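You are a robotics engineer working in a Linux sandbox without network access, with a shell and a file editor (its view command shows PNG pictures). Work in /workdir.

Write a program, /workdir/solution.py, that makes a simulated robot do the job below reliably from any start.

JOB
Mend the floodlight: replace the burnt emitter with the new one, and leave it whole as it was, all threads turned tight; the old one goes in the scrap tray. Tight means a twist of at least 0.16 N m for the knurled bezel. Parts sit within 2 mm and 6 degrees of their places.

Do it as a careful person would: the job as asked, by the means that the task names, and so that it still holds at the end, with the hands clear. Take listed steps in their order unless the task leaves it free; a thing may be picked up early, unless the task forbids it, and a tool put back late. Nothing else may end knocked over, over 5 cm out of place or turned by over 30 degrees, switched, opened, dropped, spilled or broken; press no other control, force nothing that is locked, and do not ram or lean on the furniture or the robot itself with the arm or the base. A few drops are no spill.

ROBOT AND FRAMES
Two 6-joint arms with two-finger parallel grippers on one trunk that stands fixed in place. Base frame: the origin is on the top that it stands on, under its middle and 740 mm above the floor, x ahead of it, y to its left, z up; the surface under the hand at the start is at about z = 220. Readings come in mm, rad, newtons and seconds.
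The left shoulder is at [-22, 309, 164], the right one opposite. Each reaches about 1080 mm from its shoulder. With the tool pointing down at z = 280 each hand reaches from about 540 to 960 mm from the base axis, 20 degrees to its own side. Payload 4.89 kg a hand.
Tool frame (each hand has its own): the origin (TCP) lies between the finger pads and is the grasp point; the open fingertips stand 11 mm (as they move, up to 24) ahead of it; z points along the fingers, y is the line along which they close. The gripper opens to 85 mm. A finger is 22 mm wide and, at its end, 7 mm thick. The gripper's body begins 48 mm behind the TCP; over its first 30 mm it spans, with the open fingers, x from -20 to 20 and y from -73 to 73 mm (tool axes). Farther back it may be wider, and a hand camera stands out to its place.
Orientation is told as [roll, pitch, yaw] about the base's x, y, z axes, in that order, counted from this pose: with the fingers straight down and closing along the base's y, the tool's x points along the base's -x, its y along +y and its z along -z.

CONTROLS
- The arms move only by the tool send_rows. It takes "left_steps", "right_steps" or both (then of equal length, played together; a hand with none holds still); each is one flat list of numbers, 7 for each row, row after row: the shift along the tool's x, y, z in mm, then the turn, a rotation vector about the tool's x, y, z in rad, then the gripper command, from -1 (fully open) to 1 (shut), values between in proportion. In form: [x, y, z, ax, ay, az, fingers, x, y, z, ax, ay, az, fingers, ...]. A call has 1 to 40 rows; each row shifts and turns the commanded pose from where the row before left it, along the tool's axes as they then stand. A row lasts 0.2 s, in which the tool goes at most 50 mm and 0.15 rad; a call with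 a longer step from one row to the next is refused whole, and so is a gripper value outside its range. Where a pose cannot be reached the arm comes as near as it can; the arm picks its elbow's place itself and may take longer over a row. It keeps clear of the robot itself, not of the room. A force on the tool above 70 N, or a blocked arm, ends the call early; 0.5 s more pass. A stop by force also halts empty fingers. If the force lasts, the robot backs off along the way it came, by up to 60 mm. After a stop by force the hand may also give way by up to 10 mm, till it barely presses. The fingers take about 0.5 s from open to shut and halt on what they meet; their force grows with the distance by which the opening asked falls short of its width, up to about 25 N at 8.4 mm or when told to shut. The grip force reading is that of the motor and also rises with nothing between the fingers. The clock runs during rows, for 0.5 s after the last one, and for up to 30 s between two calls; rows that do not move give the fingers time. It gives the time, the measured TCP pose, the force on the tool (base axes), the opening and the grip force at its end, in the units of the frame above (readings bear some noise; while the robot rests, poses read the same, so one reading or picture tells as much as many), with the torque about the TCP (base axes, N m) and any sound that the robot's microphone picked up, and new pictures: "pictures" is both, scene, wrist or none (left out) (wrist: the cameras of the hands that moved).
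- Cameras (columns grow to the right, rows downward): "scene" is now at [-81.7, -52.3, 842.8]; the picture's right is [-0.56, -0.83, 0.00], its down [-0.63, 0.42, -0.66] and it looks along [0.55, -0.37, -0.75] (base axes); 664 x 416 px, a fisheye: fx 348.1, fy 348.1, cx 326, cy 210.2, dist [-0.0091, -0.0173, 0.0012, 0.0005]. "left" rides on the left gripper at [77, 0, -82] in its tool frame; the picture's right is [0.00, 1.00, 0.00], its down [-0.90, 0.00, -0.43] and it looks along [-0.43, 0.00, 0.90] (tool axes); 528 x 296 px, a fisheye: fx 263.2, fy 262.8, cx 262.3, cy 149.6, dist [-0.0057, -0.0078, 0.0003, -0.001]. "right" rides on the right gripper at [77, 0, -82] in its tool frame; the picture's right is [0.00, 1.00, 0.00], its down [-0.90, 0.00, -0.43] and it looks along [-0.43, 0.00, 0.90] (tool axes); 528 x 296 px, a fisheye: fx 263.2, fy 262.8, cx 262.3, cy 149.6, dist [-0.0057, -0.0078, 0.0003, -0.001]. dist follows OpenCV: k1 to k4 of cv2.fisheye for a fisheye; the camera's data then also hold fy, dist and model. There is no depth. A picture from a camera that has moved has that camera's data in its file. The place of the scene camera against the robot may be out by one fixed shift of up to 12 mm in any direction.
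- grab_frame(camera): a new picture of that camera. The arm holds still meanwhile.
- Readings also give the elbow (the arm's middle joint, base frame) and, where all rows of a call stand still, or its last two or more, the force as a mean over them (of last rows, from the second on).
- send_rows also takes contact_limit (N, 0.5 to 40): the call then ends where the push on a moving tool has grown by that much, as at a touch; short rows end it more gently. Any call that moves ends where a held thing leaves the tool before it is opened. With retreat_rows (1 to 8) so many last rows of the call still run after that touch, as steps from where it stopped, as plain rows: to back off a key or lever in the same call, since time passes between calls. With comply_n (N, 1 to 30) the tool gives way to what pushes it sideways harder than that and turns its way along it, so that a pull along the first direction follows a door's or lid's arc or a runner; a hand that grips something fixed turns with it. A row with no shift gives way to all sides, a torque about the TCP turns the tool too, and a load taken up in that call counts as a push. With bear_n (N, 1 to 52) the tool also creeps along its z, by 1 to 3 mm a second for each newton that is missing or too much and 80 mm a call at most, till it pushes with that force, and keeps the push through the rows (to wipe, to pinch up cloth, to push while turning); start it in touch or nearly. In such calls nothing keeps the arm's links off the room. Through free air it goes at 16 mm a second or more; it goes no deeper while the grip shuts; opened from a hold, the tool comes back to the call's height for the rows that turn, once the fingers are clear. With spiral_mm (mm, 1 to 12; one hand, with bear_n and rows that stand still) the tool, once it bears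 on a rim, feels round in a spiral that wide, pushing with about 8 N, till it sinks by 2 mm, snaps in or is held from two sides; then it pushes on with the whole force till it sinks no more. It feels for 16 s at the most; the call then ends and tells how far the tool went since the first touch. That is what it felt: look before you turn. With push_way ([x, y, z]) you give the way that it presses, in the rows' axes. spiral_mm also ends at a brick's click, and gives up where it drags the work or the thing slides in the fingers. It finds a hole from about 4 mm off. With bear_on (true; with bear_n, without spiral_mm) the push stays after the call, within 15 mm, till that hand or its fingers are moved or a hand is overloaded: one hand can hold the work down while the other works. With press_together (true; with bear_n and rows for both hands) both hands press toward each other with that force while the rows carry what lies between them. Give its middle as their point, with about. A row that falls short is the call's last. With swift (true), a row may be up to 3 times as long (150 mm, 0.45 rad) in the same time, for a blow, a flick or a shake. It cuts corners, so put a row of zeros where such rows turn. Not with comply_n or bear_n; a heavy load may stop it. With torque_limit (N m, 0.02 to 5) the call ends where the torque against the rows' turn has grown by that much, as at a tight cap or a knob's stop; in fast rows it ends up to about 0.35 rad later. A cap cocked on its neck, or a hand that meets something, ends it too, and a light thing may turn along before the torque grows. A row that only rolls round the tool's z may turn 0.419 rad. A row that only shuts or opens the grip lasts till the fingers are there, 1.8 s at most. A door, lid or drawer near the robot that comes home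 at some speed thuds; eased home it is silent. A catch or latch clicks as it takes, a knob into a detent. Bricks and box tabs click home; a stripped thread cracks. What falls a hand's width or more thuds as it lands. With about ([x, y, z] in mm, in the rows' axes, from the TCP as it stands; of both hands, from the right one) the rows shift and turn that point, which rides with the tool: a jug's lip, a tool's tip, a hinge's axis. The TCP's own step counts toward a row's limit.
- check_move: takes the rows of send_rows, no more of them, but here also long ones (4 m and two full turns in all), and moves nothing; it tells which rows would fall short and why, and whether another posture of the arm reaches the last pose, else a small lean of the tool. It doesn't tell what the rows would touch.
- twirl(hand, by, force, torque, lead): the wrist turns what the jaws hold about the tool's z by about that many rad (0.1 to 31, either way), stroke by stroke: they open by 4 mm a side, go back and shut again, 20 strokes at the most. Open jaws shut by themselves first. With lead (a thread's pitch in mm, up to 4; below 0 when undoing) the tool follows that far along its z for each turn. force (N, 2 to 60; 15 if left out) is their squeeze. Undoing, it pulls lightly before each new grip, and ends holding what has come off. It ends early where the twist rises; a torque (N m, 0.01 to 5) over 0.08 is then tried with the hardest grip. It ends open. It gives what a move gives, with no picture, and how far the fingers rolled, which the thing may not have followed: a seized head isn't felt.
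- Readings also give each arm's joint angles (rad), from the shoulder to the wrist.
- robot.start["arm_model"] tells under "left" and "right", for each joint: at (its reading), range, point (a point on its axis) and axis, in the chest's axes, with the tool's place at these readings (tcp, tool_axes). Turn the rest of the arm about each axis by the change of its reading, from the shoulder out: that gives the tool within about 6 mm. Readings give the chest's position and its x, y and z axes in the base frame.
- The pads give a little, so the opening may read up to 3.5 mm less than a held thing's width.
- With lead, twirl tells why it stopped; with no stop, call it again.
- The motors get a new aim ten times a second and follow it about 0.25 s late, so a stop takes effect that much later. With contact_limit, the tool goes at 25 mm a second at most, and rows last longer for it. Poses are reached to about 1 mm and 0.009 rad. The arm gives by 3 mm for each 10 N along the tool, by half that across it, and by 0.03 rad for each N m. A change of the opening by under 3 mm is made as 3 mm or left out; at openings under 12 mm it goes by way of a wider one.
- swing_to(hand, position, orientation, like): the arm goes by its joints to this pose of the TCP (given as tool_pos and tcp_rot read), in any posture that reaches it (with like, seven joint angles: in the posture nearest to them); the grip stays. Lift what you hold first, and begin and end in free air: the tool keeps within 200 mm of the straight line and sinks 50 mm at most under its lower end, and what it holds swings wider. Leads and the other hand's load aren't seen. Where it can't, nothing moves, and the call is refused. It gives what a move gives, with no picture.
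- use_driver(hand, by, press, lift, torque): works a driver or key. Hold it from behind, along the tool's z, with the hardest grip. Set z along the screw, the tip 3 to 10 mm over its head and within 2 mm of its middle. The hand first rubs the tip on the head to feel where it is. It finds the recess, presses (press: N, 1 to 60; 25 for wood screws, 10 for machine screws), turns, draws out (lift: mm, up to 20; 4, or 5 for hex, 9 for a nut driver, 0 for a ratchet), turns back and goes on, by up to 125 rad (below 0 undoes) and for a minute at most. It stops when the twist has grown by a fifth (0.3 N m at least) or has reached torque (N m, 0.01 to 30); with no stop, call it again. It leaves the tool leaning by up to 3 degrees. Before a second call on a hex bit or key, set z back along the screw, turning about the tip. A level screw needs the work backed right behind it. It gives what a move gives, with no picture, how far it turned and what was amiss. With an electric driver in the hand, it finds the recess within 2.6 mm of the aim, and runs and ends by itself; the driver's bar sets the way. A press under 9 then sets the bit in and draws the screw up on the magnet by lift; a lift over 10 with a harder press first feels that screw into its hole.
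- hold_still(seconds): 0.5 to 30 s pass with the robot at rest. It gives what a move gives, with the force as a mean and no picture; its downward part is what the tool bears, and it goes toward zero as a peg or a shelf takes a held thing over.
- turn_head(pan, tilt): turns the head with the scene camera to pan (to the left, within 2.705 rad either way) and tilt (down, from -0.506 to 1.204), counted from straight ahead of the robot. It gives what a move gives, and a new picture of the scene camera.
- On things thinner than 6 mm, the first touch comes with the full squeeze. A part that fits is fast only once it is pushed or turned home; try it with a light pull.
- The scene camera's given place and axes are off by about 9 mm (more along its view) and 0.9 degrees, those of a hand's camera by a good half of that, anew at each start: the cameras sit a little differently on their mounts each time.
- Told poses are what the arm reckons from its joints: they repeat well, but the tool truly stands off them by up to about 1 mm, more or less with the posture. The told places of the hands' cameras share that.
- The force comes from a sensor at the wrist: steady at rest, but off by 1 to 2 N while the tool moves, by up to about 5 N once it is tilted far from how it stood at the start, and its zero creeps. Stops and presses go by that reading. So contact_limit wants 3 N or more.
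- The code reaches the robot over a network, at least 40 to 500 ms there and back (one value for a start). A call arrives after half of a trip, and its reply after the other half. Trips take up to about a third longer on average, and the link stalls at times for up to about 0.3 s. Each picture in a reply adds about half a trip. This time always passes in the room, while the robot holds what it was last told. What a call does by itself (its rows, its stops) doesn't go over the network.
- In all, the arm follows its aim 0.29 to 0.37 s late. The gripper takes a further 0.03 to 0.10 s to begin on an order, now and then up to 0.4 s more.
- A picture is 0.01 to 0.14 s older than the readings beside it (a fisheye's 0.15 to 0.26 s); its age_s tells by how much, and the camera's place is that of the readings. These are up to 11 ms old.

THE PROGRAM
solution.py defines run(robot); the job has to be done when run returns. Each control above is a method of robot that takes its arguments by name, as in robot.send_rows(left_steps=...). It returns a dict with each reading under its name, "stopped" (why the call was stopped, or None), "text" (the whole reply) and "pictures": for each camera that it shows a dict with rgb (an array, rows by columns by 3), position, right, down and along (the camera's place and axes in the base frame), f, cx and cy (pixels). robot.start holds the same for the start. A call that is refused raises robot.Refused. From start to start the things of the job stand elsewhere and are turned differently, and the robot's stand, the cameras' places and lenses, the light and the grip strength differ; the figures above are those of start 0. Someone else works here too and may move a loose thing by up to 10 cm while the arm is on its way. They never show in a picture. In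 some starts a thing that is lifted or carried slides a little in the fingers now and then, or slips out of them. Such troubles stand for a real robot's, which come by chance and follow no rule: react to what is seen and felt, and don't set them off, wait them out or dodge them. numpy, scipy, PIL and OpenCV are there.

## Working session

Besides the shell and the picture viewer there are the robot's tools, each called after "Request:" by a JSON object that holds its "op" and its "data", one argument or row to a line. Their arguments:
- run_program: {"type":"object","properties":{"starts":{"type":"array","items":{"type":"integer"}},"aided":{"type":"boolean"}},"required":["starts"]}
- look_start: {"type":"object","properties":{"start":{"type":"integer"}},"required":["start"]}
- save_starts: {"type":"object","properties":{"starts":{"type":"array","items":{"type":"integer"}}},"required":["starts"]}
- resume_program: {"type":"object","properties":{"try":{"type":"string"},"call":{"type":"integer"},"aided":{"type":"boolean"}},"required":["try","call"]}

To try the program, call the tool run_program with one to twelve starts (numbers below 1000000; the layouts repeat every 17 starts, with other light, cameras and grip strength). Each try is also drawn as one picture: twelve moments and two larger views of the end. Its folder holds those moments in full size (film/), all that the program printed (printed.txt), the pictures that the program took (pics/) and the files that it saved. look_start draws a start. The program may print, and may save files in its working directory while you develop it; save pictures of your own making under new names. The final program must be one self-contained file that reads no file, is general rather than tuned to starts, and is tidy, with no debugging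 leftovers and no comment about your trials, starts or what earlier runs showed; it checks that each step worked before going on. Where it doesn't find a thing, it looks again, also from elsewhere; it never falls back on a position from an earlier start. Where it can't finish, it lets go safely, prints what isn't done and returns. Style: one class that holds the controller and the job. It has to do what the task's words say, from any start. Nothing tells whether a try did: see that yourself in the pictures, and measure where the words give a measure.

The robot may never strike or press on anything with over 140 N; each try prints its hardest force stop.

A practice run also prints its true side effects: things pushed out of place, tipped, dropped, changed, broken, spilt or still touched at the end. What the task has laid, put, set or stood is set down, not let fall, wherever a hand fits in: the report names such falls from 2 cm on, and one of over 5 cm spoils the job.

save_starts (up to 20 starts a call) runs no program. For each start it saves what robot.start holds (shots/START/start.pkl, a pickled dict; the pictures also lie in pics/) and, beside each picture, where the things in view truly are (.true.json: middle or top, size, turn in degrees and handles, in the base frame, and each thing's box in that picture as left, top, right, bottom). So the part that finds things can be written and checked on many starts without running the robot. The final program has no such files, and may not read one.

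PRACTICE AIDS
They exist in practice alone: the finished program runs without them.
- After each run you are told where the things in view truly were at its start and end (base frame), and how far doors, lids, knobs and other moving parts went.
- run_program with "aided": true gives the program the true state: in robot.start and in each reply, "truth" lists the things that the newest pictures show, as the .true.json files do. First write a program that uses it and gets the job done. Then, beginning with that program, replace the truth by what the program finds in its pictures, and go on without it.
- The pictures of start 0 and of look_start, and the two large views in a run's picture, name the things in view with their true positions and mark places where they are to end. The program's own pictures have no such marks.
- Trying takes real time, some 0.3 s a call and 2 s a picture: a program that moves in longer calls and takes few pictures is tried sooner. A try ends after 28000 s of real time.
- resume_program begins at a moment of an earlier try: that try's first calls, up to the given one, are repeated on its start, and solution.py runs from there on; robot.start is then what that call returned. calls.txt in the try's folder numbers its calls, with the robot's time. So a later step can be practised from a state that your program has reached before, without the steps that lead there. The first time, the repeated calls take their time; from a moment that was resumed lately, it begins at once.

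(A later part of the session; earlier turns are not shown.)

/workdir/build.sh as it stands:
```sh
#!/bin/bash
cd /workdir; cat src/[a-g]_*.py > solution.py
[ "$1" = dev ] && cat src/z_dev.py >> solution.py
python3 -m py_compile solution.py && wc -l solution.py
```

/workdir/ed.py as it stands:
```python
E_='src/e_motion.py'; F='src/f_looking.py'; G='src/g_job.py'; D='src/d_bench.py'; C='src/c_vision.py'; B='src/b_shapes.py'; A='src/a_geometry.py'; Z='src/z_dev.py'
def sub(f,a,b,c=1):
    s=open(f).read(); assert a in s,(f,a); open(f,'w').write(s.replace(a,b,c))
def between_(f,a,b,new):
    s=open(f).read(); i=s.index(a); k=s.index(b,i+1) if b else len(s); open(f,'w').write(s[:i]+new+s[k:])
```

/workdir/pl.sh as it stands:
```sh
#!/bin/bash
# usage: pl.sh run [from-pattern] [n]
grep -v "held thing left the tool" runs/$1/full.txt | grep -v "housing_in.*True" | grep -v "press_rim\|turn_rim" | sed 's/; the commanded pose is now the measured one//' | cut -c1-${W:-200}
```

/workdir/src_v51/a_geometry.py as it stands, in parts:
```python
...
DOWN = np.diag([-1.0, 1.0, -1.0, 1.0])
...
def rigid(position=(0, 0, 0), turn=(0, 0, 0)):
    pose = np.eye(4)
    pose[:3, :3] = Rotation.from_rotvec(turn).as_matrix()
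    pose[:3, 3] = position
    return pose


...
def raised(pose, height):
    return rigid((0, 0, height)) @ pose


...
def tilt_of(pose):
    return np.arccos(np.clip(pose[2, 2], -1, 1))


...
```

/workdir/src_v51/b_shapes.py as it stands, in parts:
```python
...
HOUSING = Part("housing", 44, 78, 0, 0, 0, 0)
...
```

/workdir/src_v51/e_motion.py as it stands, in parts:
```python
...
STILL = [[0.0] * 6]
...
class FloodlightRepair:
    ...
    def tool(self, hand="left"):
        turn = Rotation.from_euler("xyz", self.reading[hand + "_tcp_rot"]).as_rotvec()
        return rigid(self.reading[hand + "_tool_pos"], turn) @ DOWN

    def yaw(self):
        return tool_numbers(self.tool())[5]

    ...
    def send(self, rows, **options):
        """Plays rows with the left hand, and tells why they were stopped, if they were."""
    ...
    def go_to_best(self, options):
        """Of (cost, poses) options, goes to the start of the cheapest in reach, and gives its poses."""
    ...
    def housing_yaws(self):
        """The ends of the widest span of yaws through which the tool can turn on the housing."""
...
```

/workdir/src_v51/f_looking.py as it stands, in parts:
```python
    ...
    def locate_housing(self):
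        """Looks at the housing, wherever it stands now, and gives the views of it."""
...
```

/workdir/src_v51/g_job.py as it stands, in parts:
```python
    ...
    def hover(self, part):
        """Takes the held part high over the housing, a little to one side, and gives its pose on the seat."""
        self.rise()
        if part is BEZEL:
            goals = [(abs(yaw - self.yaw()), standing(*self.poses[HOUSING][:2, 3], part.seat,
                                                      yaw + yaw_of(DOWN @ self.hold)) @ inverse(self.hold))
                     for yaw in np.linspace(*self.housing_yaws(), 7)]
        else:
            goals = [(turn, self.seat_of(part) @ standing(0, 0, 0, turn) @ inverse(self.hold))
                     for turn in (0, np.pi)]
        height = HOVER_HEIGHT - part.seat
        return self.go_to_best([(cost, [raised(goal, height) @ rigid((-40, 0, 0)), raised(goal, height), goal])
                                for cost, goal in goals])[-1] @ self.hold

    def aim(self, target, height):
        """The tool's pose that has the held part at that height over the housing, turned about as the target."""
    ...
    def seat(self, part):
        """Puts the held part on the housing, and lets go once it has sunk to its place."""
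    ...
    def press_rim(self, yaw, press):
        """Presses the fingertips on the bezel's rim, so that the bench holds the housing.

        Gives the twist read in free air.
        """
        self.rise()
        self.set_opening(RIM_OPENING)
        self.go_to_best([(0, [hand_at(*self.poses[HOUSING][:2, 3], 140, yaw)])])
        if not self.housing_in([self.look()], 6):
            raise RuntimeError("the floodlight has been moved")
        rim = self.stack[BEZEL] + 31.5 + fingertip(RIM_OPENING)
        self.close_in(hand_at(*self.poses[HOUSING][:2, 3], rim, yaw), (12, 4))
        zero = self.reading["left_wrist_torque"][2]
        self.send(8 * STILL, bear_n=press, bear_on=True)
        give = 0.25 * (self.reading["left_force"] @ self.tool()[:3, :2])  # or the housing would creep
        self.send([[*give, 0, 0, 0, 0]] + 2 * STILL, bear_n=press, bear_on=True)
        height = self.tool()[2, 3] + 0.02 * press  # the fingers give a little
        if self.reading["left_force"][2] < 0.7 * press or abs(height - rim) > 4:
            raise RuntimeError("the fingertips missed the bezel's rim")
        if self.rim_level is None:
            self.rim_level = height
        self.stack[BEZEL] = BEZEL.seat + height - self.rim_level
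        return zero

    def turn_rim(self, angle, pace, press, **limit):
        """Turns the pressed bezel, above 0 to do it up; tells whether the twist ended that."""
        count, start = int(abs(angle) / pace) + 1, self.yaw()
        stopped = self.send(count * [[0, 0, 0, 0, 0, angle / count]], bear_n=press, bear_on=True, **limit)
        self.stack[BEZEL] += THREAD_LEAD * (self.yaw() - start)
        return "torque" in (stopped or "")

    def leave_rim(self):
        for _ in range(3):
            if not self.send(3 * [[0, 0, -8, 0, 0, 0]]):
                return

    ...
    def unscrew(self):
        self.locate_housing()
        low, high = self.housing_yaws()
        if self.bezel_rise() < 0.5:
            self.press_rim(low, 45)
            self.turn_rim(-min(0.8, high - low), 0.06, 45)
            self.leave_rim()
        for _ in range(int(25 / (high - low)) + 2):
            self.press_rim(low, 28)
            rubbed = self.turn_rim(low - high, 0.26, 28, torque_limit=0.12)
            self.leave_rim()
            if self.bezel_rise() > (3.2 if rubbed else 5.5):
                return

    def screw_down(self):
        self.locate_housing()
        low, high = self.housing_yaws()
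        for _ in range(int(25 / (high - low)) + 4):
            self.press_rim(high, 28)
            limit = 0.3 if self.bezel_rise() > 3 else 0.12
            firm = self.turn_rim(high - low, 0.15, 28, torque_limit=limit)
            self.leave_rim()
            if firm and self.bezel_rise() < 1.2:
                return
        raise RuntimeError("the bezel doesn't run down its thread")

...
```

Request:
{"op": "run_program", "data": {
  "starts": [17,18,19,20,21,22,23,24],
  "aided": true
}}

```text
start 17: the program ran to its end; ended at 730 s after 413 calls; force stops 0; side effects: none; picture: runs/052_start17/film.png
truly, at the start (base frame, mm): floodlight housing middle [126.0, -208.0, 39.0], turned -70.0 degrees; emitter middle [129.0, 37.0, 13.0], turned 113.0 degrees; lens plate middle [126.0, -208.0, 78.0], turned -70.0 degrees; knurled bezel middle [126.0, -208.0, 72.0], turned -70.0 degrees; burnt emitter middle [126.0, -208.0, 77.0], turned -70.0 degrees; flood scrap top [283.0, -393.0, 4.0], turned -82.0 degrees; leaflet middle [479.0, -164.0, 133.0], turned -90.0 degrees; ribbed block middle [248.0, -30.0, 8.0], turned -90.0 degrees; scrap tray middle [283.0, -393.0, 14.0], turned -82.0 degrees; ribbed block middle [164.0, -4.0, 8.0], turned -90.0 degrees; top tool cabinet drawer middle [251.0, -900.0, 132.0], slid to 0.0 (shut 0.0, open 375.0); leaflet middle [487.0, 290.0, 133.0], turned -90.0 degrees; second tool cabinet drawer middle [251.0, -900.0, 39.0], slid to 0.0 (shut 0.0, open 375.0)
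truly, at the end (base frame, mm): floodlight housing middle [123.0, -208.0, 39.0], turned -72.0 degrees; emitter middle [122.0, -207.0, 76.0], turned -72.0 degrees; lens plate middle [122.0, -208.0, 77.0], turned -72.0 degrees; knurled bezel middle [123.0, -208.0, 71.0], turned -160.0 degrees; burnt emitter middle [283.0, -393.0, 12.0], turned -71.0 degrees; flood scrap top [283.0, -393.0, 4.0], turned -82.0 degrees; white keypad middle [28.0, -105.0, 8.0], turned -89.0 degrees; ribbed block middle [164.0, -4.0, 8.0], turned -90.0 degrees; ribbed block middle [248.0, -30.0, 8.0], turned -90.0 degrees; scrap tray middle [283.0, -393.0, 14.0], turned -82.0 degrees; leaflet middle [479.0, -164.0, 133.0], turned -90.0 degrees
truly, parts that move: top tool cabinet drawer slides from 0 (shut) to 375 (open) mm: 0 at the start, 0 to 0 on the way, 0 at the end; second tool cabinet drawer slides from 0 (shut) to 375 (open) mm: 0 at the start, 0 to 0 on the way, 0 at the end; brown mailer right inner wall turns from 90 (shut) to 0 (open) degrees: 0 at the start, 0 to 0 on the way, 0 at the end; brown mailer right wall top turns from 90 (shut) to 0 (open) degrees: 0 at the start, 0 to 0 on the way, 0 at the end; brown mailer right outer wall turns from 90 (shut) to 0 (open) degrees: -0 at the start, -0 to -0 on the way, -0 at the end; brown mailer right back ear turns from 90 (shut) to 0 (open) degrees: 0 at the start, 0 to 0 on the way, 0 at the end
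The bezel took 0.39 N m.
The floodlight is mended.
calls 413 checks 79 pics 73 flo[123,-208,39]-72/0 knu[123,-208,71]-158/0 len[122,-208,77]-72/0 bur[283,-393,12]-71/0 emi[122,-207,76]-72/0

start 18: the program ran to its end; ended at 805 s after 428 calls; force stops 0; side effects: none; picture: runs/052_start18/film.png
truly, at the start (base frame, mm): floodlight housing middle [232.0, -243.0, 39.0], turned -96.0 degrees; emitter middle [95.0, -179.0, 8.0], turned -178.0 degrees; lens plate middle [232.0, -243.0, 78.0], turned -96.0 degrees; knurled bezel middle [232.0, -243.0, 72.0], turned -96.0 degrees; burnt emitter middle [232.0, -243.0, 77.0], turned -96.0 degrees; flood scrap top [220.0, -392.0, 4.0], turned -83.0 degrees; leaflet middle [465.0, -163.0, 133.0], turned -90.0 degrees; ribbed block middle [248.0, -30.0, 8.0], turned -90.0 degrees; scrap tray middle [220.0, -392.0, 14.0], turned -83.0 degrees; ribbed block middle [138.0, -30.0, 8.0], turned -90.0 degrees; leaflet middle [487.0, 290.0, 133.0], turned -90.0 degrees
truly, at the end (base frame, mm): floodlight housing middle [228.0, -251.0, 39.0], turned -99.0 degrees; emitter middle [228.0, -250.0, 76.0], turned -99.0 degrees; lens plate middle [228.0, -250.0, 77.0], turned -98.0 degrees; knurled bezel middle [228.0, -251.0, 71.0], turned 144.0 degrees; burnt emitter middle [225.0, -391.0, 12.0], turned -116.0 degrees; flood scrap top [220.0, -392.0, 4.0], turned -83.0 degrees; scrap tray middle [220.0, -392.0, 14.0], turned -83.0 degrees; leaflet middle [465.0, -163.0, 133.0], turned -90.0 degrees; ribbed block middle [248.0, -30.0, 8.0], turned -90.0 degrees; ribbed block middle [138.0, -30.0, 8.0], turned -90.0 degrees; white keypad middle [28.0, -105.0, 8.0], turned -89.0 degrees
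The bezel took 0.36 N m.
The floodlight is mended.
calls 428 checks 80 pics 76 flo[228,-251,39]-98/0 knu[228,-251,71]146/0 len[228,-250,77]-97/0 bur[225,-391,12]-116/0 emi[228,-250,76]-98/0

start 19: the program ran to its end; ended at 786 s after 478 calls; force stops 0; side effects: none; picture: runs/052_start19/film.png
truly, at the start (base frame, mm): floodlight housing middle [158.0, -124.0, 39.0], turned -47.0 degrees; emitter middle [141.0, -277.0, 8.0], turned -3.0 degrees; lens plate middle [158.0, -124.0, 78.0], turned -47.0 degrees; knurled bezel middle [158.0, -124.0, 72.0], turned -47.0 degrees; burnt emitter middle [158.0, -124.0, 77.0], turned -47.0 degrees; flood scrap top [257.0, -415.0, 4.0], turned -99.0 degrees; leaflet middle [476.0, -194.0, 133.0], turned -90.0 degrees; scrap tray middle [257.0, -415.0, 14.0], turned -99.0 degrees; leaflet middle [487.0, 290.0, 133.0], turned -90.0 degrees; ribbed block middle [248.0, -30.0, 8.0], turned -90.0 degrees; top tool cabinet drawer middle [251.0, -900.0, 132.0], slid to 0.0 (shut 0.0, open 375.0)
truly, at the end (base frame, mm): floodlight housing middle [156.0, -132.0, 39.0], turned -55.0 degrees; emitter middle [156.0, -132.0, 77.0], turned -56.0 degrees; lens plate middle [157.0, -132.0, 78.0], turned -56.0 degrees; knurled bezel middle [156.0, -132.0, 71.0], turned -76.0 degrees; burnt emitter middle [259.0, -414.0, 12.0], turned -44.0 degrees; flood scrap top [257.0, -415.0, 4.0], turned -99.0 degrees; ribbed block middle [138.0, -30.0, 8.0], turned -90.0 degrees; white keypad middle [28.0, -105.0, 8.0], turned -89.0 degrees; ribbed block middle [248.0, -30.0, 8.0], turned -90.0 degrees; leaflet middle [476.0, -194.0, 133.0], turned -90.0 degrees; scrap tray middle [257.0, -415.0, 14.0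], turned -99.0 degrees
truly, parts that move: top tool cabinet drawer slides from 0 (shut) to 375 (open) mm: 0 at the start, 0 to 0 on the way, 0 at the end
      #305 477s stopped in row 6 (left hand): the held thing left the tool; the commanded pose is now the measured one None [] [ 157. -130.  120.]
Trouble: the new emitter slipped out of the fingers.
The bezel took 0.40 N m.
The floodlight is mended.
calls 478 checks 82 pics 87 flo[156,-133,39]-54/0 knu[156,-133,71]-76/0 len[157,-133,78]-55/0 bur[259,-414,12]-44/0 emi[156,-132,77]-55/0

start 20: the program ran to its end; ended at 871 s after 498 calls; force stops 0; side effects: none; picture: runs/052_start20/film.png
truly, at the start (base frame, mm): floodlight housing middle [177.0, -162.0, 39.0], turned -89.0 degrees; emitter middle [185.0, -282.0, 8.0], turned -73.0 degrees; lens plate middle [177.0, -162.0, 78.0], turned -89.0 degrees; knurled bezel middle [177.0, -162.0, 72.0], turned -89.0 degrees; burnt emitter middle [177.0, -162.0, 77.0], turned -89.0 degrees; flood scrap top [246.0, -416.0, 4.0], turned -87.0 degrees; leaflet middle [461.0, -281.0, 133.0], turned -91.0 degrees; scrap tray middle [246.0, -416.0, 14.0], turned -87.0 degrees; ribbed block middle [248.0, -30.0, 8.0], turned -90.0 degrees; leaflet middle [487.0, 290.0, 133.0], turned -90.0 degrees; top tool cabinet drawer middle [251.0, -900.0, 132.0], slid to 0.0 (shut 0.0, open 375.0); ribbed block middle [138.0, -30.0, 8.0], turned -90.0 degrees
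truly, at the end (base frame, mm): floodlight housing middle [179.0, -161.0, 39.0], turned -93.0 degrees; emitter middle [178.0, -161.0, 76.0], turned -93.0 degrees; lens plate middle [178.0, -161.0, 77.0], turned -93.0 degrees; knurled bezel middle [179.0, -161.0, 71.0], turned 174.0 degrees; burnt emitter middle [248.0, -413.0, 12.0], turned -93.0 degrees; flood scrap top [246.0, -416.0, 4.0], turned -87.0 degrees; ribbed block middle [138.0, -30.0, 8.0], turned -90.0 degrees; ribbed block middle [248.0, -30.0, 8.0], turned -90.0 degrees; white keypad middle [28.0, -105.0, 8.0], turned -89.0 degrees; leaflet middle [461.0, -281.0, 133.0], turned -91.0 degrees; scrap tray middle [246.0, -416.0, 14.0], turned -87.0 degrees
truly, parts that move: top tool cabinet drawer slides from 0 (shut) to 375 (open) mm: 0 at the start, 0 to 0 on the way, 0 at the end
Trouble: the fingers missed the new emitter.
The bezel took 0.36 N m.
The floodlight is mended.
calls 498 checks 87 pics 93 flo[179,-161,39]-93/0 knu[179,-161,71]175/0 len[178,-161,77]-93/0 bur[248,-413,12]-93/0 emi[178,-161,76]-93/0

start 21: the program ran to its end; ended at 740 s after 421 calls; force stops 0; side effects: none; picture: runs/052_start21/film.png
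truly, at the start (base frame, mm): floodlight housing middle [147.0, -195.0, 39.0], turned -135.0 degrees; emitter middle [202.0, -16.0, 12.0], turned 119.0 degrees; lens plate middle [147.0, -195.0, 78.0], turned -135.0 degrees; knurled bezel middle [147.0, -195.0, 72.0], turned -135.0 degrees; burnt emitter middle [147.0, -195.0, 77.0], turned -135.0 degrees; flood scrap top [284.0, -414.0, 4.0], turned -90.0 degrees; leaflet middle [469.0, -186.0, 133.0], turned -89.0 degrees; scrap tray middle [284.0, -414.0, 14.0], turned -90.0 degrees; ribbed block middle [245.0, 25.0, 8.0], turned -75.0 degrees; top tool cabinet drawer middle [251.0, -900.0, 132.0], slid to 0.0 (shut 0.0, open 375.0); ribbed block middle [138.0, -30.0, 8.0], turned -90.0 degrees
truly, at the end (base frame, mm): floodlight housing middle [148.0, -197.0, 39.0], turned -135.0 degrees; emitter middle [148.0, -196.0, 76.0], turned -134.0 degrees; lens plate middle [148.0, -197.0, 77.0], turned -134.0 degrees; knurled bezel middle [148.0, -197.0, 71.0], turned 134.0 degrees; burnt emitter middle [287.0, -410.0, 12.0], turned -136.0 degrees; flood scrap top [284.0, -414.0, 4.0], turned -90.0 degrees; white keypad middle [28.0, -105.0, 8.0], turned -89.0 degrees; ribbed block middle [138.0, -30.0, 8.0], turned -90.0 degrees; ribbed block middle [245.0, 25.0, 8.0], turned -74.0 degrees; scrap tray middle [284.0, -414.0, 14.0], turned -90.0 degrees; leaflet middle [469.0, -186.0, 133.0], turned -89.0 degrees
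truly, parts that move: top tool cabinet drawer slides from 0 (shut) to 375 (open) mm: 0 at the start, 0 to 0 on the way, 0 at the end; brown mailer right inner wall turns from 90 (shut) to 0 (open) degrees: 0 at the start, 0 to 0 on the way, 0 at the end
The bezel took 0.37 N m.
The floodlight is mended.
calls 421 checks 79 pics 75 flo[148,-197,39]-134/0 knu[148,-197,71]136/0 len[148,-197,77]-134/0 bur[287,-410,12]-136/0 emi[148,-196,76]-134/0

start 22: the program ran to its end; ended at 712 s after 393 calls; force stops 0; side effects: none; picture: runs/052_start22/film.png
truly, at the start (base frame, mm): floodlight housing middle [129.0, -122.0, 39.0], turned -77.0 degrees; emitter middle [221.0, -53.0, 16.0], turned 27.0 degrees; lens plate middle [129.0, -122.0, 78.0], turned -77.0 degrees; knurled bezel middle [129.0, -122.0, 72.0], turned -77.0 degrees; burnt emitter middle [129.0, -122.0, 77.0], turned -77.0 degrees; flood scrap top [283.0, -250.0, 4.0], turned -86.0 degrees; leaflet middle [473.0, -241.0, 133.0], turned -90.0 degrees; scrap tray middle [283.0, -250.0, 14.0], turned -86.0 degrees; ribbed block middle [234.0, -17.0, 8.0], turned -76.0 degrees; leaflet middle [487.0, 290.0, 133.0], turned -90.0 degrees; ribbed block middle [138.0, -30.0, 8.0], turned -90.0 degrees
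truly, at the end (base frame, mm): floodlight housing middle [124.0, -125.0, 39.0], turned -78.0 degrees; emitter middle [123.0, -124.0, 76.0], turned -79.0 degrees; lens plate middle [123.0, -124.0, 77.0], turned -79.0 degrees; knurled bezel middle [124.0, -125.0, 71.0], turned -170.0 degrees; burnt emitter middle [284.0, -251.0, 12.0], turned -76.0 degrees; flood scrap top [283.0, -250.0, 4.0], turned -86.0 degrees; white keypad middle [28.0, -105.0, 8.0], turned -89.0 degrees; ribbed block middle [138.0, -30.0, 8.0], turned -90.0 degrees; ribbed block middle [234.0, -17.0, 8.0], turned -76.0 degrees; scrap tray middle [283.0, -250.0, 14.0], turned -86.0 degrees; leaflet middle [473.0, -241.0, 133.0], turned -90.0 degrees
truly, parts that move: brown mailer right inner wall turns from 90 (shut) to 0 (open) degrees: 0 at the start, 0 to 0 on the way, 0 at the end; brown mailer right back ear turns from 90 (shut) to 0 (open) degrees: 0 at the start, 0 to 0 on the way, 0 at the end
The bezel took 0.31 N m.
The floodlight is mended.
calls 393 checks 79 pics 69 flo[124,-125,39]-78/0 knu[124,-125,71]-168/0 len[123,-124,77]-79/0 bur[284,-251,12]-76/0 emi[123,-124,76]-79/0

start 23: the program ran to its end; ended at 832 s after 546 calls; force stops 0; side effects: none; picture: runs/052_start23/film.png
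truly, at the start (base frame, mm): floodlight housing middle [168.0, -324.0, 39.0], turned -80.0 degrees; emitter middle [115.0, -169.0, 8.0], turned -126.0 degrees; lens plate middle [168.0, -324.0, 78.0], turned -80.0 degrees; knurled bezel middle [168.0, -324.0, 72.0], turned -80.0 degrees; burnt emitter middle [168.0, -324.0, 77.0], turned -80.0 degrees; flood scrap top [286.0, -308.0, 4.0], turned -89.0 degrees; scrap tray middle [286.0, -308.0, 14.0], turned -89.0 degrees; leaflet middle [477.0, -180.0, 133.0], turned -88.0 degrees; ribbed block middle [248.0, -30.0, 8.0], turned -90.0 degrees; leaflet middle [487.0, 290.0, 133.0], turned -90.0 degrees; ribbed block middle [138.0, -30.0, 8.0], turned -90.0 degrees
truly, at the end (base frame, mm): floodlight housing middle [168.0, -343.0, 39.0], turned -74.0 degrees; emitter middle [168.0, -343.0, 77.0], turned 106.0 degrees; lens plate middle [293.0, -172.0, 6.0], turned -13.0 degrees; knurled bezel middle [203.0, -190.0, 16.0], turned -112.0 degrees; burnt emitter middle [288.0, -308.0, 12.0], turned -73.0 degrees; flood scrap top [286.0, -308.0, 4.0], turned -89.0 degrees; leaflet middle [477.0, -180.0, 133.0], turned -88.0 degrees; scrap tray middle [286.0, -308.0, 14.0], turned -89.0 degrees; ribbed block middle [248.0, -30.0, 8.0], turned -90.0 degrees; ribbed block middle [138.0, -30.0, 8.0], turned -90.0 degrees; white keypad middle [28.0, -105.0, 8.0], turned -89.0 degrees
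Trouble: the place is out of reach.
Trouble: the place is out of reach.
Trouble: the place is out of reach.
Trouble: the place is out of reach.
Trouble: the place is out of reach.
Trouble: the place is out of reach.
Not done: put the lens plate back; put the bezel back; tighten the bezel
calls 546 checks 149 pics 80 flo[168,-343,39]-74/0 knu[203,-190,16]-112/0 len[286,-196,103]-13/0 bur[288,-308,12]-73/0 emi[168,-343,77]106/0

start 24: the program ran to its end; ended at 852 s after 520 calls; force stops 0; side effects: none; picture: runs/052_start24/film.png
truly, at the start (base frame, mm): floodlight housing middle [67.0, 105.0, 39.0], turned -113.0 degrees; emitter middle [144.0, -114.0, 12.0], turned -169.0 degrees; lens plate middle [67.0, 105.0, 78.0], turned -113.0 degrees; knurled bezel middle [67.0, 105.0, 72.0], turned -113.0 degrees; flood scrap top [172.0, -241.0, 4.0], turned 157.0 degrees; leaflet middle [487.0, 290.0, 133.0], turned -90.0 degrees; leaflet middle [451.0, -149.0, 133.0], turned -92.0 degrees; blue balun carton middle [208.0, 290.0, 8.0], turned -86.0 degrees; ribbed block middle [192.0, -105.0, 8.0], turned -100.0 degrees; brown mailer right lid wing middle [281.0, 508.0, 2.0], turned to 0.0 degrees (shut 90.0, open 0.0)
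truly, at the end (base frame, mm): floodlight housing middle [59.0, 102.0, 39.0], turned -116.0 degrees; emitter middle [59.0, 102.0, 76.0], turned -116.0 degrees; lens plate middle [59.0, 102.0, 77.0], turned -117.0 degrees; knurled bezel middle [59.0, 102.0, 71.0], turned 139.0 degrees; burnt emitter middle [173.0, -243.0, 12.0], turned -115.0 degrees; flood scrap top [172.0, -241.0, 4.0], turned 157.0 degrees; ribbed block middle [138.0, -30.0, 8.0], turned -90.0 degrees; white keypad middle [28.0, -105.0, 8.0], turned -89.0 degrees; blue balun carton middle [208.0, 290.0, 8.0], turned -86.0 degrees; ribbed block middle [192.0, -105.0, 8.0], turned -100.0 degrees; brown mailer right inner wall middle [102.0, 415.0, 2.0], turned to 0.0 degrees (shut 90.0, open 0.0); scrap tray middle [172.0, -241.0, 14.0], turned 157.0 degrees; brown mailer right outer wall middle [102.0, 488.0, 2.0], turned to -0.0 degrees (shut 90.0, open 0.0)
truly, parts that move: brown mailer right lid wing turns from 90 (shut) to 0 (open) degrees: 0 at the start, 0 to 0 on the way, 0 at the end; brown mailer right inner wall turns from 90 (shut) to 0 (open) degrees: 0 at the start, 0 to 0 on the way, 0 at the end; brown mailer right wall top turns from 90 (shut) to 0 (open) degrees: 0 at the start, 0 to 0 on the way, 0 at the end; brown mailer right outer wall turns from 90 (shut) to 0 (open) degrees: -0 at the start, -0 to -0 on the way, -0 at the end; brown mailer right front ear turns from 90 (shut) to 0 (open) degrees: -0 at the start, -0 to -0 on the way, -0 at the end; brown mailer right back ear turns from 90 (shut) to 0 (open) degrees: 0 at the start, 0 to 0 on the way, 0 at the end
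The bezel took 0.36 N m.
The floodlight is mended.
calls 520 checks 79 pics 97 flo[59,102,39]-116/0 knu[59,102,71]141/0 len[59,102,77]-116/0 bur[173,-243,12]-115/0 emi[59,102,76]-116/0
```

```bash
cd /workdir; W=200 ./pl.sh 052_start23 | sed -n '/scrap()/,$p' | head -50; grep "press_rim\|turn_rim" runs/052_start23/full.txt | cut -c1-140; W=200 ./pl.sh 052_start20 | grep -B6 -A8 "Trouble"
```

```text
#302 p49 469s scrap() -> None 
#308 p51 478s locate(new emitter) -> <[ 115.9 -170.9    0.6] y-125.7 t0.6> flo[168,-343,39]-74/0 knu[203,-190,16]-112/0 len[293,-173,6]-35/0 bur[288,-308,12]-73/0 emi[115,-169,8]-126/0
#339 p52 502s close_on(new emitter, <[ 115.9 -170.9    0.6] y-125.7 t0.6>, 8) -> None [ 116.1 -171.    29.8] F[0.6, 0.0, 0.2] T0.01 w8.0
#340 p52 503s ease_up() -> None [ 116.1 -171.    35.7] F[0.3, -0.1, -1.0] T-0.01 w8.0
#340 p52 503s take(new emitter, <[ 115.9 -170.9    0.6] y-125.7 t0.6>, True) -> None 
#346 p53 514s look_past_load() -> view <[ -1.2  -1.3 -29.2] y26.9 t0.1>
#349 p53 522s touch_down(<[ 160.  -345.4  107.2] y22.0 t179.9>) -> 0.96 [ 159.8 -345.6  108.2] F[0.4, 0.3, 1.2] T0.01 w8.0
#350 p53 524s gauge(<[ 167.7 -343.2  107.2] y22.0 t179.9>) -> None <[ -1.2  -1.3 -30.2] y26.9 t0.1>
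#351 p54 524s look_past_load() -> view <[ -0.4  -1.3 -30.2] y26.3 t0.4>
#355 p54 534s touch_down(<[ 167.3 -343.9   99.6] y-125.0 t179.6>) -> -0.64 [ 167.  -343.6   99. ] F[0.4, -0.6, 0.5] T0.01 w8.0
#357 p54 537s seat(new emitter) -> None 
#365 p56 549s locate(new emitter) -> <[ 168.  -344.9   69.5] y105.7 t0.7> flo[168,-343,39]-74/0 knu[203,-190,16]-112/0 len[293,-173,6]-35/0 bur[288,-308,12]-73/0 emi[168,-343,77]106/0
#371 p58 557s locate(lens plate) -> <[ 293.8 -174.8    0.4] y145.4 t0.7> flo[168,-343,39]-74/0 knu[203,-190,16]-112/0 len[293,-173,6]-35/0 bur[288,-308,12]-73/0 emi[168,-343,77]106/0
#379 p59 573s close_on(lens plate, <[ 293.8 -174.8    0.4] y145.4 t0.7>, 48) -> None [ 293.3 -175.2   24.5] F[0.3, -0.1, 2.4] T0.01 w47.5
#380 p59 575s ease_up() -> None [ 293.3 -174.9   29.1] F[0.3, -0.6, -0.7] T-0.01 w47.5
#380 p59 575s take(lens plate, <[ 293.8 -174.8    0.4] y145.4 t0.7>, True) -> None 
#385 seat(lens plate) !! the place is out of reach | 
Trouble: the place is out of reach.
#388 p60 581s look_past_load() -> view <[ -0.3   1.8 -23.9] y-82.5 t0.8>
#391 p60 592s touch_down(<[ 292.2 -173.3   24.1] y-160.1 t179.2>) -> 0.51 [ 292.1 -173.5   24.6] F[0.4, 0.2, 0.9] T0.01 w47.5
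#394 p60 596s stand(<[ 294.  -174.     0.2] y145.5 t0.5>, 8) -> True 
#394 p60 596s set_aside() -> None 
#401 p62 604s locate(lens plate) -> <[ 293.6 -174.2    0.1] y145.8 t0.7> flo[168,-343,39]-74/0 knu[203,-190,16]-112/0 len[293,-172,6]-34/0 bur[288,-308,12]-73/0 emi[168,-343,77]106/0
#409 p63 619s close_on(lens plate, <[ 293.6 -174.2    0.1] y145.8 t0.7>, 48) -> None [ 293.4 -174.6   24.3] F[0.1, 0.4, 2.8] T0.0 w47.5
#410 p63 621s ease_up() -> None [ 293.3 -174.8   29.2] F[0.5, -0.1, -1.0] T0.0 w47.5
#410 p63 621s take(lens plate, <[ 293.6 -174.2    0.1] y145.8 t0.7>, True) -> None 
#415 seat(lens plate) !! the place is out of reach | 
Trouble: the place is out of reach.
#418 p64 627s look_past_load() -> view <[ -0.5   1.5 -24. ] y-102.0 t0.9>
#421 p64 638s touch_down(<[ 292.5 -174.3   24.1] y-25.9 t178.9>) -> 0.26 [ 293.9 -173.9   24.4] F[0.5, -0.6, 0.5] T0.02 w47.5
#424 p64 642s stand(<[ 294.  -174.     0.2] y145.6 t0.4>, 8) -> True 
#424 p64 642s set_aside() -> None 
#431 p66 650s locate(lens plate) -> <[ 295.4 -173.4    0.2] y145.4 t0.5> flo[168,-343,39]-74/0 knu[203,-190,16]-112/0 len[295,-171,6]-34/0 bur[288,-308,12]-73/0 emi[168,-343,77]106/0
#439 p67 666s close_on(lens plate, <[ 295.4 -173.4    0.2] y145.4 t0.5>, 48) -> None [ 295.4 -173.6   23.6] F[1.1, -0.8, 2.5] T0.02 w47.5
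#440 p67 668s ease_up() -> None [ 296.  -173.9   28.7] F[0.2, 0.1, -0.5] T-0.01 w47.5
#440 p67 668s take(lens plate, <[ 295.4 -173.4    0.2] y145.4 t0.5>, True) -> None 
#445 seat(lens plate) !! the place is out of reach | 
Trouble: the place is out of reach.
#448 p68 673s look_past_load() -> view <[ -0.8   1.4 -23.3] y-101.6 t0.4>
#451 p68 684s touch_down(<[ 292.5 -174.3   23.4] y49.4 t179.5>) -> 0.33 [ 292.8 -174.7   23.7] F[0.6, -0.2, 0.9] T0.02 w47.5
#454 p68 688s stand(<[ 294. -174.    0.] y145.7 t0.1>, 8) -> True 
#454 p68 688s set_aside() -> None 
#461 p70 696s locate(lens plate) -> <[ 294.1 -175.     0.6] y146.1 t0.5> flo[168,-343,39]-74/0 knu[203,-190,16]-112/0 len[293,-173,6]-34/0 bur[288,-308,12]-73/0 emi[168,-343,77]106/0
#469 p71 712s close_on(lens plate, <[ 294.1 -175.     0.6] y146.1 t0.5>, 48) -> None [ 294.7 -175.5   24.2] F[-0.2, -0.3, 0.0] T0.01 w47.5
#470 p71 714s ease_up() -> None [ 294.5 -175.4   29.2] F[1.0, 0.5, -0.2] T0.0 w47.5
#470 p71 714s take(lens plate, <[ 294.1 -175.     0.6] y146.1 t0.5>, True) -> None 
#475 seat(lens plate) !! the place is out of reach | 
Trouble: the place is out of reach.
#478 p72 720s look_past_load() -> view <[ -0.8   1.9 -23.6] y-102.2 t0.7>
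#481 p72 731s touch_down(<[ 292.2 -174.1   23.6] y55.8 t179.2>) -> 0.49 [ 291.4 -173.5   24.1] F[0.6, -0.7, 0.3] T0.01 w47.5
#81 p17 104s press_rim(-3.35, 45) -> 0.01 [ 169.5 -326.6  109.6] F[-2.5, 3.4, 44.6] T-0.01 w45.5
#82 p17 108s turn_rim(-0.80, 0.06, 45) -> False [ 171.1 -325.4  109.7] F[2.0, 5.8, 45.3] T-0.08 w45.5 rise 0.19 yaw -2.55
#91 p18 122s press_rim(-3.35, 28) -> 0.02 [ 168.8 -326.7  110.3] F[-2.0, 3.1, 27.7] T0.01 w44.0
#92 p18 125s turn_rim(-1.75, 0.26, 28) -> False [ 169.8 -324.6  110.7] F[0.7, 11.3, 28.8] T-0.07 w44.5 rise 0.78 yaw -1.61
#101 p19 140s press_rim(-3.35, 28) -> 0.00 [ 169.2 -327.4  110.7] F[-1.1, 2.9, 27.4] T0.01 w44.0
#102 p19 143s turn_rim(-1.75, 0.26, 28) -> False [ 169.4 -325.   111.1] F[-0.1, 9.8, 28.2] T-0.08 w44.5 rise 1.18 yaw -1.60
#111 p20 158s press_rim(-3.35, 28) -> 0.01 [ 168.2 -329.6  111.1] F[-1.7, 2.0, 28.9] T0.01 w44.5
#112 p20 161s turn_rim(-1.75, 0.26, 28) -> False [ 169.  -327.3  111.2] F[0.6, 11.2, 28.9] T-0.05 w44.5 rise 1.58 yaw -1.60
#121 p21 176s press_rim(-3.35, 28) -> 0.01 [ 168.9 -330.   111.3] F[-0.9, 2.7, 27.8] T0.02 w44.5
#122 p21 179s turn_rim(-1.75, 0.26, 28) -> False [ 168.8 -327.8  111.8] F[-0.3, 10.1, 29.0] T-0.07 w44.5 rise 1.78 yaw -1.60
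#131 p22 194s press_rim(-3.35, 28) -> 0.01 [ 168.1 -331.7  111.9] F[0.8, 3.0, 27.6] T0.01 w44.0
#132 p22 196s turn_rim(-1.75, 0.26, 28) -> False [ 168.6 -329.8  112.4] F[-0.7, 10.0, 28.8] T-0.06 w44.5 rise 2.38 yaw -1.60
#141 p23 212s press_rim(-3.35, 28) -> 0.00 [ 168.  -332.3  112.3] F[0.5, 2.4, 27.3] T0.01 w44.5
#142 p23 215s turn_rim(-1.75, 0.26, 28) -> False [ 168.4 -330.6  112.8] F[0.4, 10.4, 28.0] T-0.06 w44.5 rise 2.78 yaw -1.61
#151 p24 230s press_rim(-3.35, 28) -> 0.00 [ 167.9 -333.7  112.5] F[-1.6, 1.6, 27.2] T0.02 w44.5
#152 p24 233s turn_rim(-1.75, 0.26, 28) -> False [ 168.5 -332.3  113.3] F[0.9, 9.4, 26.5] T-0.07 w44.0 rise 2.98 yaw -1.61
#161 p25 248s press_rim(-3.35, 28) -> 0.02 [ 167.3 -336.   113.2] F[-1.3, 2.8, 27.8] T0.02 w44.0
#162 p25 251s turn_rim(-1.75, 0.26, 28) -> False [ 167.6 -334.4  113.6] F[-0.4, 9.7, 26.3] T-0.05 w44.0 rise 3.68 yaw -1.60
#171 p26 266s press_rim(-3.35, 28) -> 0.01 [ 167.6 -336.9  113.3] F[-1.7, 2.4, 28.0] T0.03 w44.0
#172 p26 269s turn_rim(-1.75, 0.26, 28) -> False [ 167.5 -334.7  113.9] F[-0.2, 9.2, 28.7] T-0.07 w44.5 rise 3.78 yaw -1.60
#181 p27 284s press_rim(-3.35, 28) -> 0.02 [ 167.1 -338.3  114.1] F[-0.9, 3.2, 29.2] T0.03 w44.5
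#182 p27 287s turn_rim(-1.75, 0.26, 28) -> False [ 167.1 -336.7  114.5] F[-0.3, 10.5, 28.8] T-0.07 w44.5 rise 4.58 yaw -1.60
#191 p28 302s press_rim(-3.35, 28) -> 0.01 [ 166.5 -340.3  114.4] F[0.7, 2.2, 26.9] T0.01 w44.0
#192 p28 303s turn_rim(-1.75, 0.26, 28) -> True [ 167.6 -340.1  115.1] F[0.1, 0.0, 1.5] T0.01 w42.8 rise 4.64 yaw -2.61
#277 p54 456s stand(<[ 248.  -413.6    4. ] y-92.6 t0.1>, 10) -> True 
#285 p56 465s locate(burnt emitter) -> <[ 248.2 -412.5    3.9] y-92.5 t0.3> flo[178,-162,39]-92/0 knu[294,-156,16]-79/0 len[276,-249,6]-47/0 bur[248,-413,12]-93/0 emi[185,-282,8]-73/0
#285 p56 465s scrap() -> None 
#291 p58 474s locate(new emitter) -> <[ 184.8 -281.3    0.4] y-73.0 t0.3> flo[178,-162,39]-92/0 knu[294,-156,16]-79/0 len[276,-249,6]-47/0 bur[248,-413,12]-93/0 emi[185,-282,8]-73/0
#300 close_on(new emitter, <[ 184.8 -281.3    0.4] y-73.0 t0.3>, 8) !! the fingers missed the new emitter | 
#300 take(new emitter, <[ 184.8 -281.3    0.4] y-73.0 t0.3>, True) !! the fingers missed the new emitter | 
Trouble: the fingers missed the new emitter.
#317 p64 509s survey(False) -> [3] 
#323 p66 543s locate(new emitter) -> <[  94.4 -276.4    0.1] y-66.2 t0.5> flo[178,-162,39]-92/0 knu[294,-156,16]-79/0 len[276,-249,6]-47/0 bur[248,-413,12]-93/0 emi[95,-277,8]-66/0
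#331 p67 556s close_on(new emitter, <[  94.4 -276.4    0.1] y-66.2 t0.5>, 8) -> None [  94.3 -276.2   29. ] F[0.4, 0.2, -0.8] T0.0 w7.9
#332 p67 558s ease_up() -> None [  94.3 -276.3   35.1] F[0.1, 0.2, -1.4] T-0.02 w7.9
#332 p67 558s take(new emitter, <[  94.4 -276.4    0.1] y-66.2 t0.5>, True) -> None 
#336 p68 563s look_past_load() -> view <[ -0.6  -0.4 -28.9] y6.0 t0.2>
#339 p68 572s touch_down(<[ 170.  -161.8  106.9] y16.9 t179.8>) -> 0.49 [ 170.7 -161.9  107.4] F[0.3, 0.0, -0.4] T0.0 w7.9
#340 p68 574s gauge(<[ 178.  -162.1  106.9] y16.9 t179.8>) -> None <[ -0.6  -0.4 -29.4] y6.0 t0.2>
```

```bash
cd /workdir; cat > exp.py <<'E'
def experiment(j):
    j.locate_housing()
    low,high=j.housing_yaws(); _print(low,high)
    j.press_rim(low,45); j.turn_rim(-0.8,0.06,45); j.leave_rim()
    for opt in [dict(comply_n=2),dict(comply_n=2),dict(comply_n=4),dict(comply_n=4),{}]:
        j.press_rim(low,28); _print('P',j.poses[HOUSING][:2,3],j.tool()[:3,3],j.reading['left_force'])
        try: j.turn_rim(low-high,0.26,28,torque_limit=0.12,**opt)
        except j.robot.Refused as e: _print(e)
        _print(opt,j.tool()[:3,3],np.degrees(tilt_of(j.tool()@DOWN)).round(1),round(j.yaw(),2),j.reading['left_force'],j.reading['stopped'],j.reading['clock'])
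        j.leave_rim()
E
python3 mkx.py 052_start23 15
```

```text
call 47 unscrew/locate_housing/views_of ['housing', 'new emitter'] {'burnt emitter': 69.5, 'lens plate': 72.5, 'bezel': 56} None 85.2
```

Request:
{"op": "resume_program", "data": {
  "try": "052_start23",
  "call": 47,
  "aided": true
}}

```text
start 23: the program ran to its end; ended at 204 s after 91 calls; force stops 0; side effects: none; picture: runs/053_start23/film.png
truly, at the start (base frame, mm): floodlight housing middle [168.0, -324.0, 39.0], turned -80.0 degrees; emitter middle [115.0, -169.0, 8.0], turned -126.0 degrees; lens plate middle [168.0, -324.0, 78.0], turned -80.0 degrees; knurled bezel middle [168.0, -324.0, 72.0], turned -80.0 degrees; burnt emitter middle [168.0, -324.0, 77.0], turned -80.0 degrees; flood scrap top [286.0, -308.0, 4.0], turned -89.0 degrees; scrap tray middle [286.0, -308.0, 14.0], turned -89.0 degrees; leaflet middle [477.0, -180.0, 133.0], turned -88.0 degrees; ribbed block middle [248.0, -30.0, 8.0], turned -90.0 degrees; leaflet middle [487.0, 290.0, 133.0], turned -90.0 degrees; ribbed block middle [138.0, -30.0, 8.0], turned -90.0 degrees
truly, at the end (base frame, mm): floodlight housing middle [168.0, -326.0, 39.0], turned -80.0 degrees; emitter middle [115.0, -169.0, 8.0], turned -126.0 degrees; lens plate middle [169.0, -326.0, 78.0], turned -80.0 degrees; knurled bezel middle [168.0, -326.0, 74.0], turned 108.0 degrees; burnt emitter middle [169.0, -326.0, 77.0], turned -80.0 degrees; flood scrap top [286.0, -308.0, 4.0], turned -89.0 degrees; scrap tray middle [286.0, -308.0, 14.0], turned -89.0 degrees; white keypad middle [28.0, -105.0, 8.0], turned -89.0 degrees; ribbed block middle [138.0, -30.0, 8.0], turned -90.0 degrees; ribbed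 block middle [248.0, -30.0, 8.0], turned -90.0 degrees; leaflet middle [477.0, -180.0, 133.0], turned -88.0 degrees
-3.35 -1.5999999999999996
P [ 169.1 -325.9] [ 169.1 -326.1  110.1] [0.0, 2.4, 27.2]
{'comply_n': 2} [ 170.  -323.5  110.6] 0.3 -1.6 [-0.6, 2.4, 27.1] None 128.8
P [ 169.3 -326.2] [ 169.2 -326.5  110.5] [0.2, 2.1, 27.4]
{'comply_n': 2} [ 170.9 -323.5  111.1] 0.5 -1.6 [-1.0, 2.9, 29.1] None 147.1
P [ 169.1 -326.5] [ 168.4 -326.6  110.9] [0.4, 2.0, 27.7]
{'comply_n': 4} [ 170.3 -324.3  111.5] 0.3 -1.61 [1.7, 4.5, 27.3] None 165.0
P [ 169.5 -326.9] [ 169.5 -328.1  111.5] [-0.7, 2.1, 28.0]
{'comply_n': 4} [ 171.2 -324.   111.8] 0.5 -1.61 [0.0, 6.9, 28.7] None 182.8
P [ 169.2 -327. ] [ 169.3 -327.5  111.9] [-0.9, 3.0, 28.1]
{} [ 170.  -325.3  112.3] 0.1 -1.61 [0.1, 11.8, 29.7] None 201.3
```

```bash
cd /workdir; cat runs/053_start23/printed.txt | cut -c1-200
```

```text
-3.35 -1.5999999999999996
P [ 169.1 -325.9] [ 169.1 -326.1  110.1] [0.0, 2.4, 27.2]
{'comply_n': 2} [ 170.  -323.5  110.6] 0.3 -1.6 [-0.6, 2.4, 27.1] None 128.8
P [ 169.3 -326.2] [ 169.2 -326.5  110.5] [0.2, 2.1, 27.4]
{'comply_n': 2} [ 170.9 -323.5  111.1] 0.5 -1.6 [-1.0, 2.9, 29.1] None 147.1
P [ 169.1 -326.5] [ 168.4 -326.6  110.9] [0.4, 2.0, 27.7]
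{'comply_n': 4} [ 170.3 -324.3  111.5] 0.3 -1.61 [1.7, 4.5, 27.3] None 165.0
P [ 169.5 -326.9] [ 169.5 -328.1  111.5] [-0.7, 2.1, 28.0]
{'comply_n': 4} [ 171.2 -324.   111.8] 0.5 -1.61 [0.0, 6.9, 28.7] None 182.8
P [ 169.2 -327. ] [ 169.3 -327.5  111.9] [-0.9, 3.0, 28.1]
{} [ 170.  -325.3  112.3] 0.1 -1.61 [0.1, 11.8, 29.7] None 201.3
```

```bash
cd /workdir; python3 - <<'E'
from ed import *
sub(G,'''        give = 0.25 * (self.reading["left_force"] @ self.tool()[:3, :2])  # or the housing would creep
        self.send([[*give, 0, 0, 0, 0]] + 2 * STILL, bear_n=press, bear_on=True)
''','')
sub(G,"def turn_rim(self, angle, pace, press, **limit):","def turn_rim(self, angle, pace, press, **options):")
sub(G,"bear_on=True, **limit)","bear_on=True, **options)")
sub(G,"0.26, 28, torque_limit=0.12)","0.26, 28, torque_limit=0.12, comply_n=2)")
sub(G,"0.15, 28, torque_limit=limit)","0.15, 28, torque_limit=limit, comply_n=2)")
sub(G,'''        return self.go_to_best([(cost, [raised(goal, height) @ rigid((-40, 0, 0)), raised(goal, height), goal])
                                for cost, goal in goals])[-1] @ self.hold
''','''        return self.go_to_best([
            (cost + extra, [raised(goal, height) @ rigid(shift), raised(goal, height), goal])
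            for cost, goal in goals for extra, shift in ((0, (-40, 0, 0)), (0.1, (0, 0, -40)))])[-1] @ self.hold
''')
sub(G,"Takes the held part high over the housing, a little to one side, and gives its pose on the seat.","Takes the held part over the housing, so that the camera sees past it; gives its pose on the seat.")
E
./build.sh dev
```

```text
1440 solution.py
```

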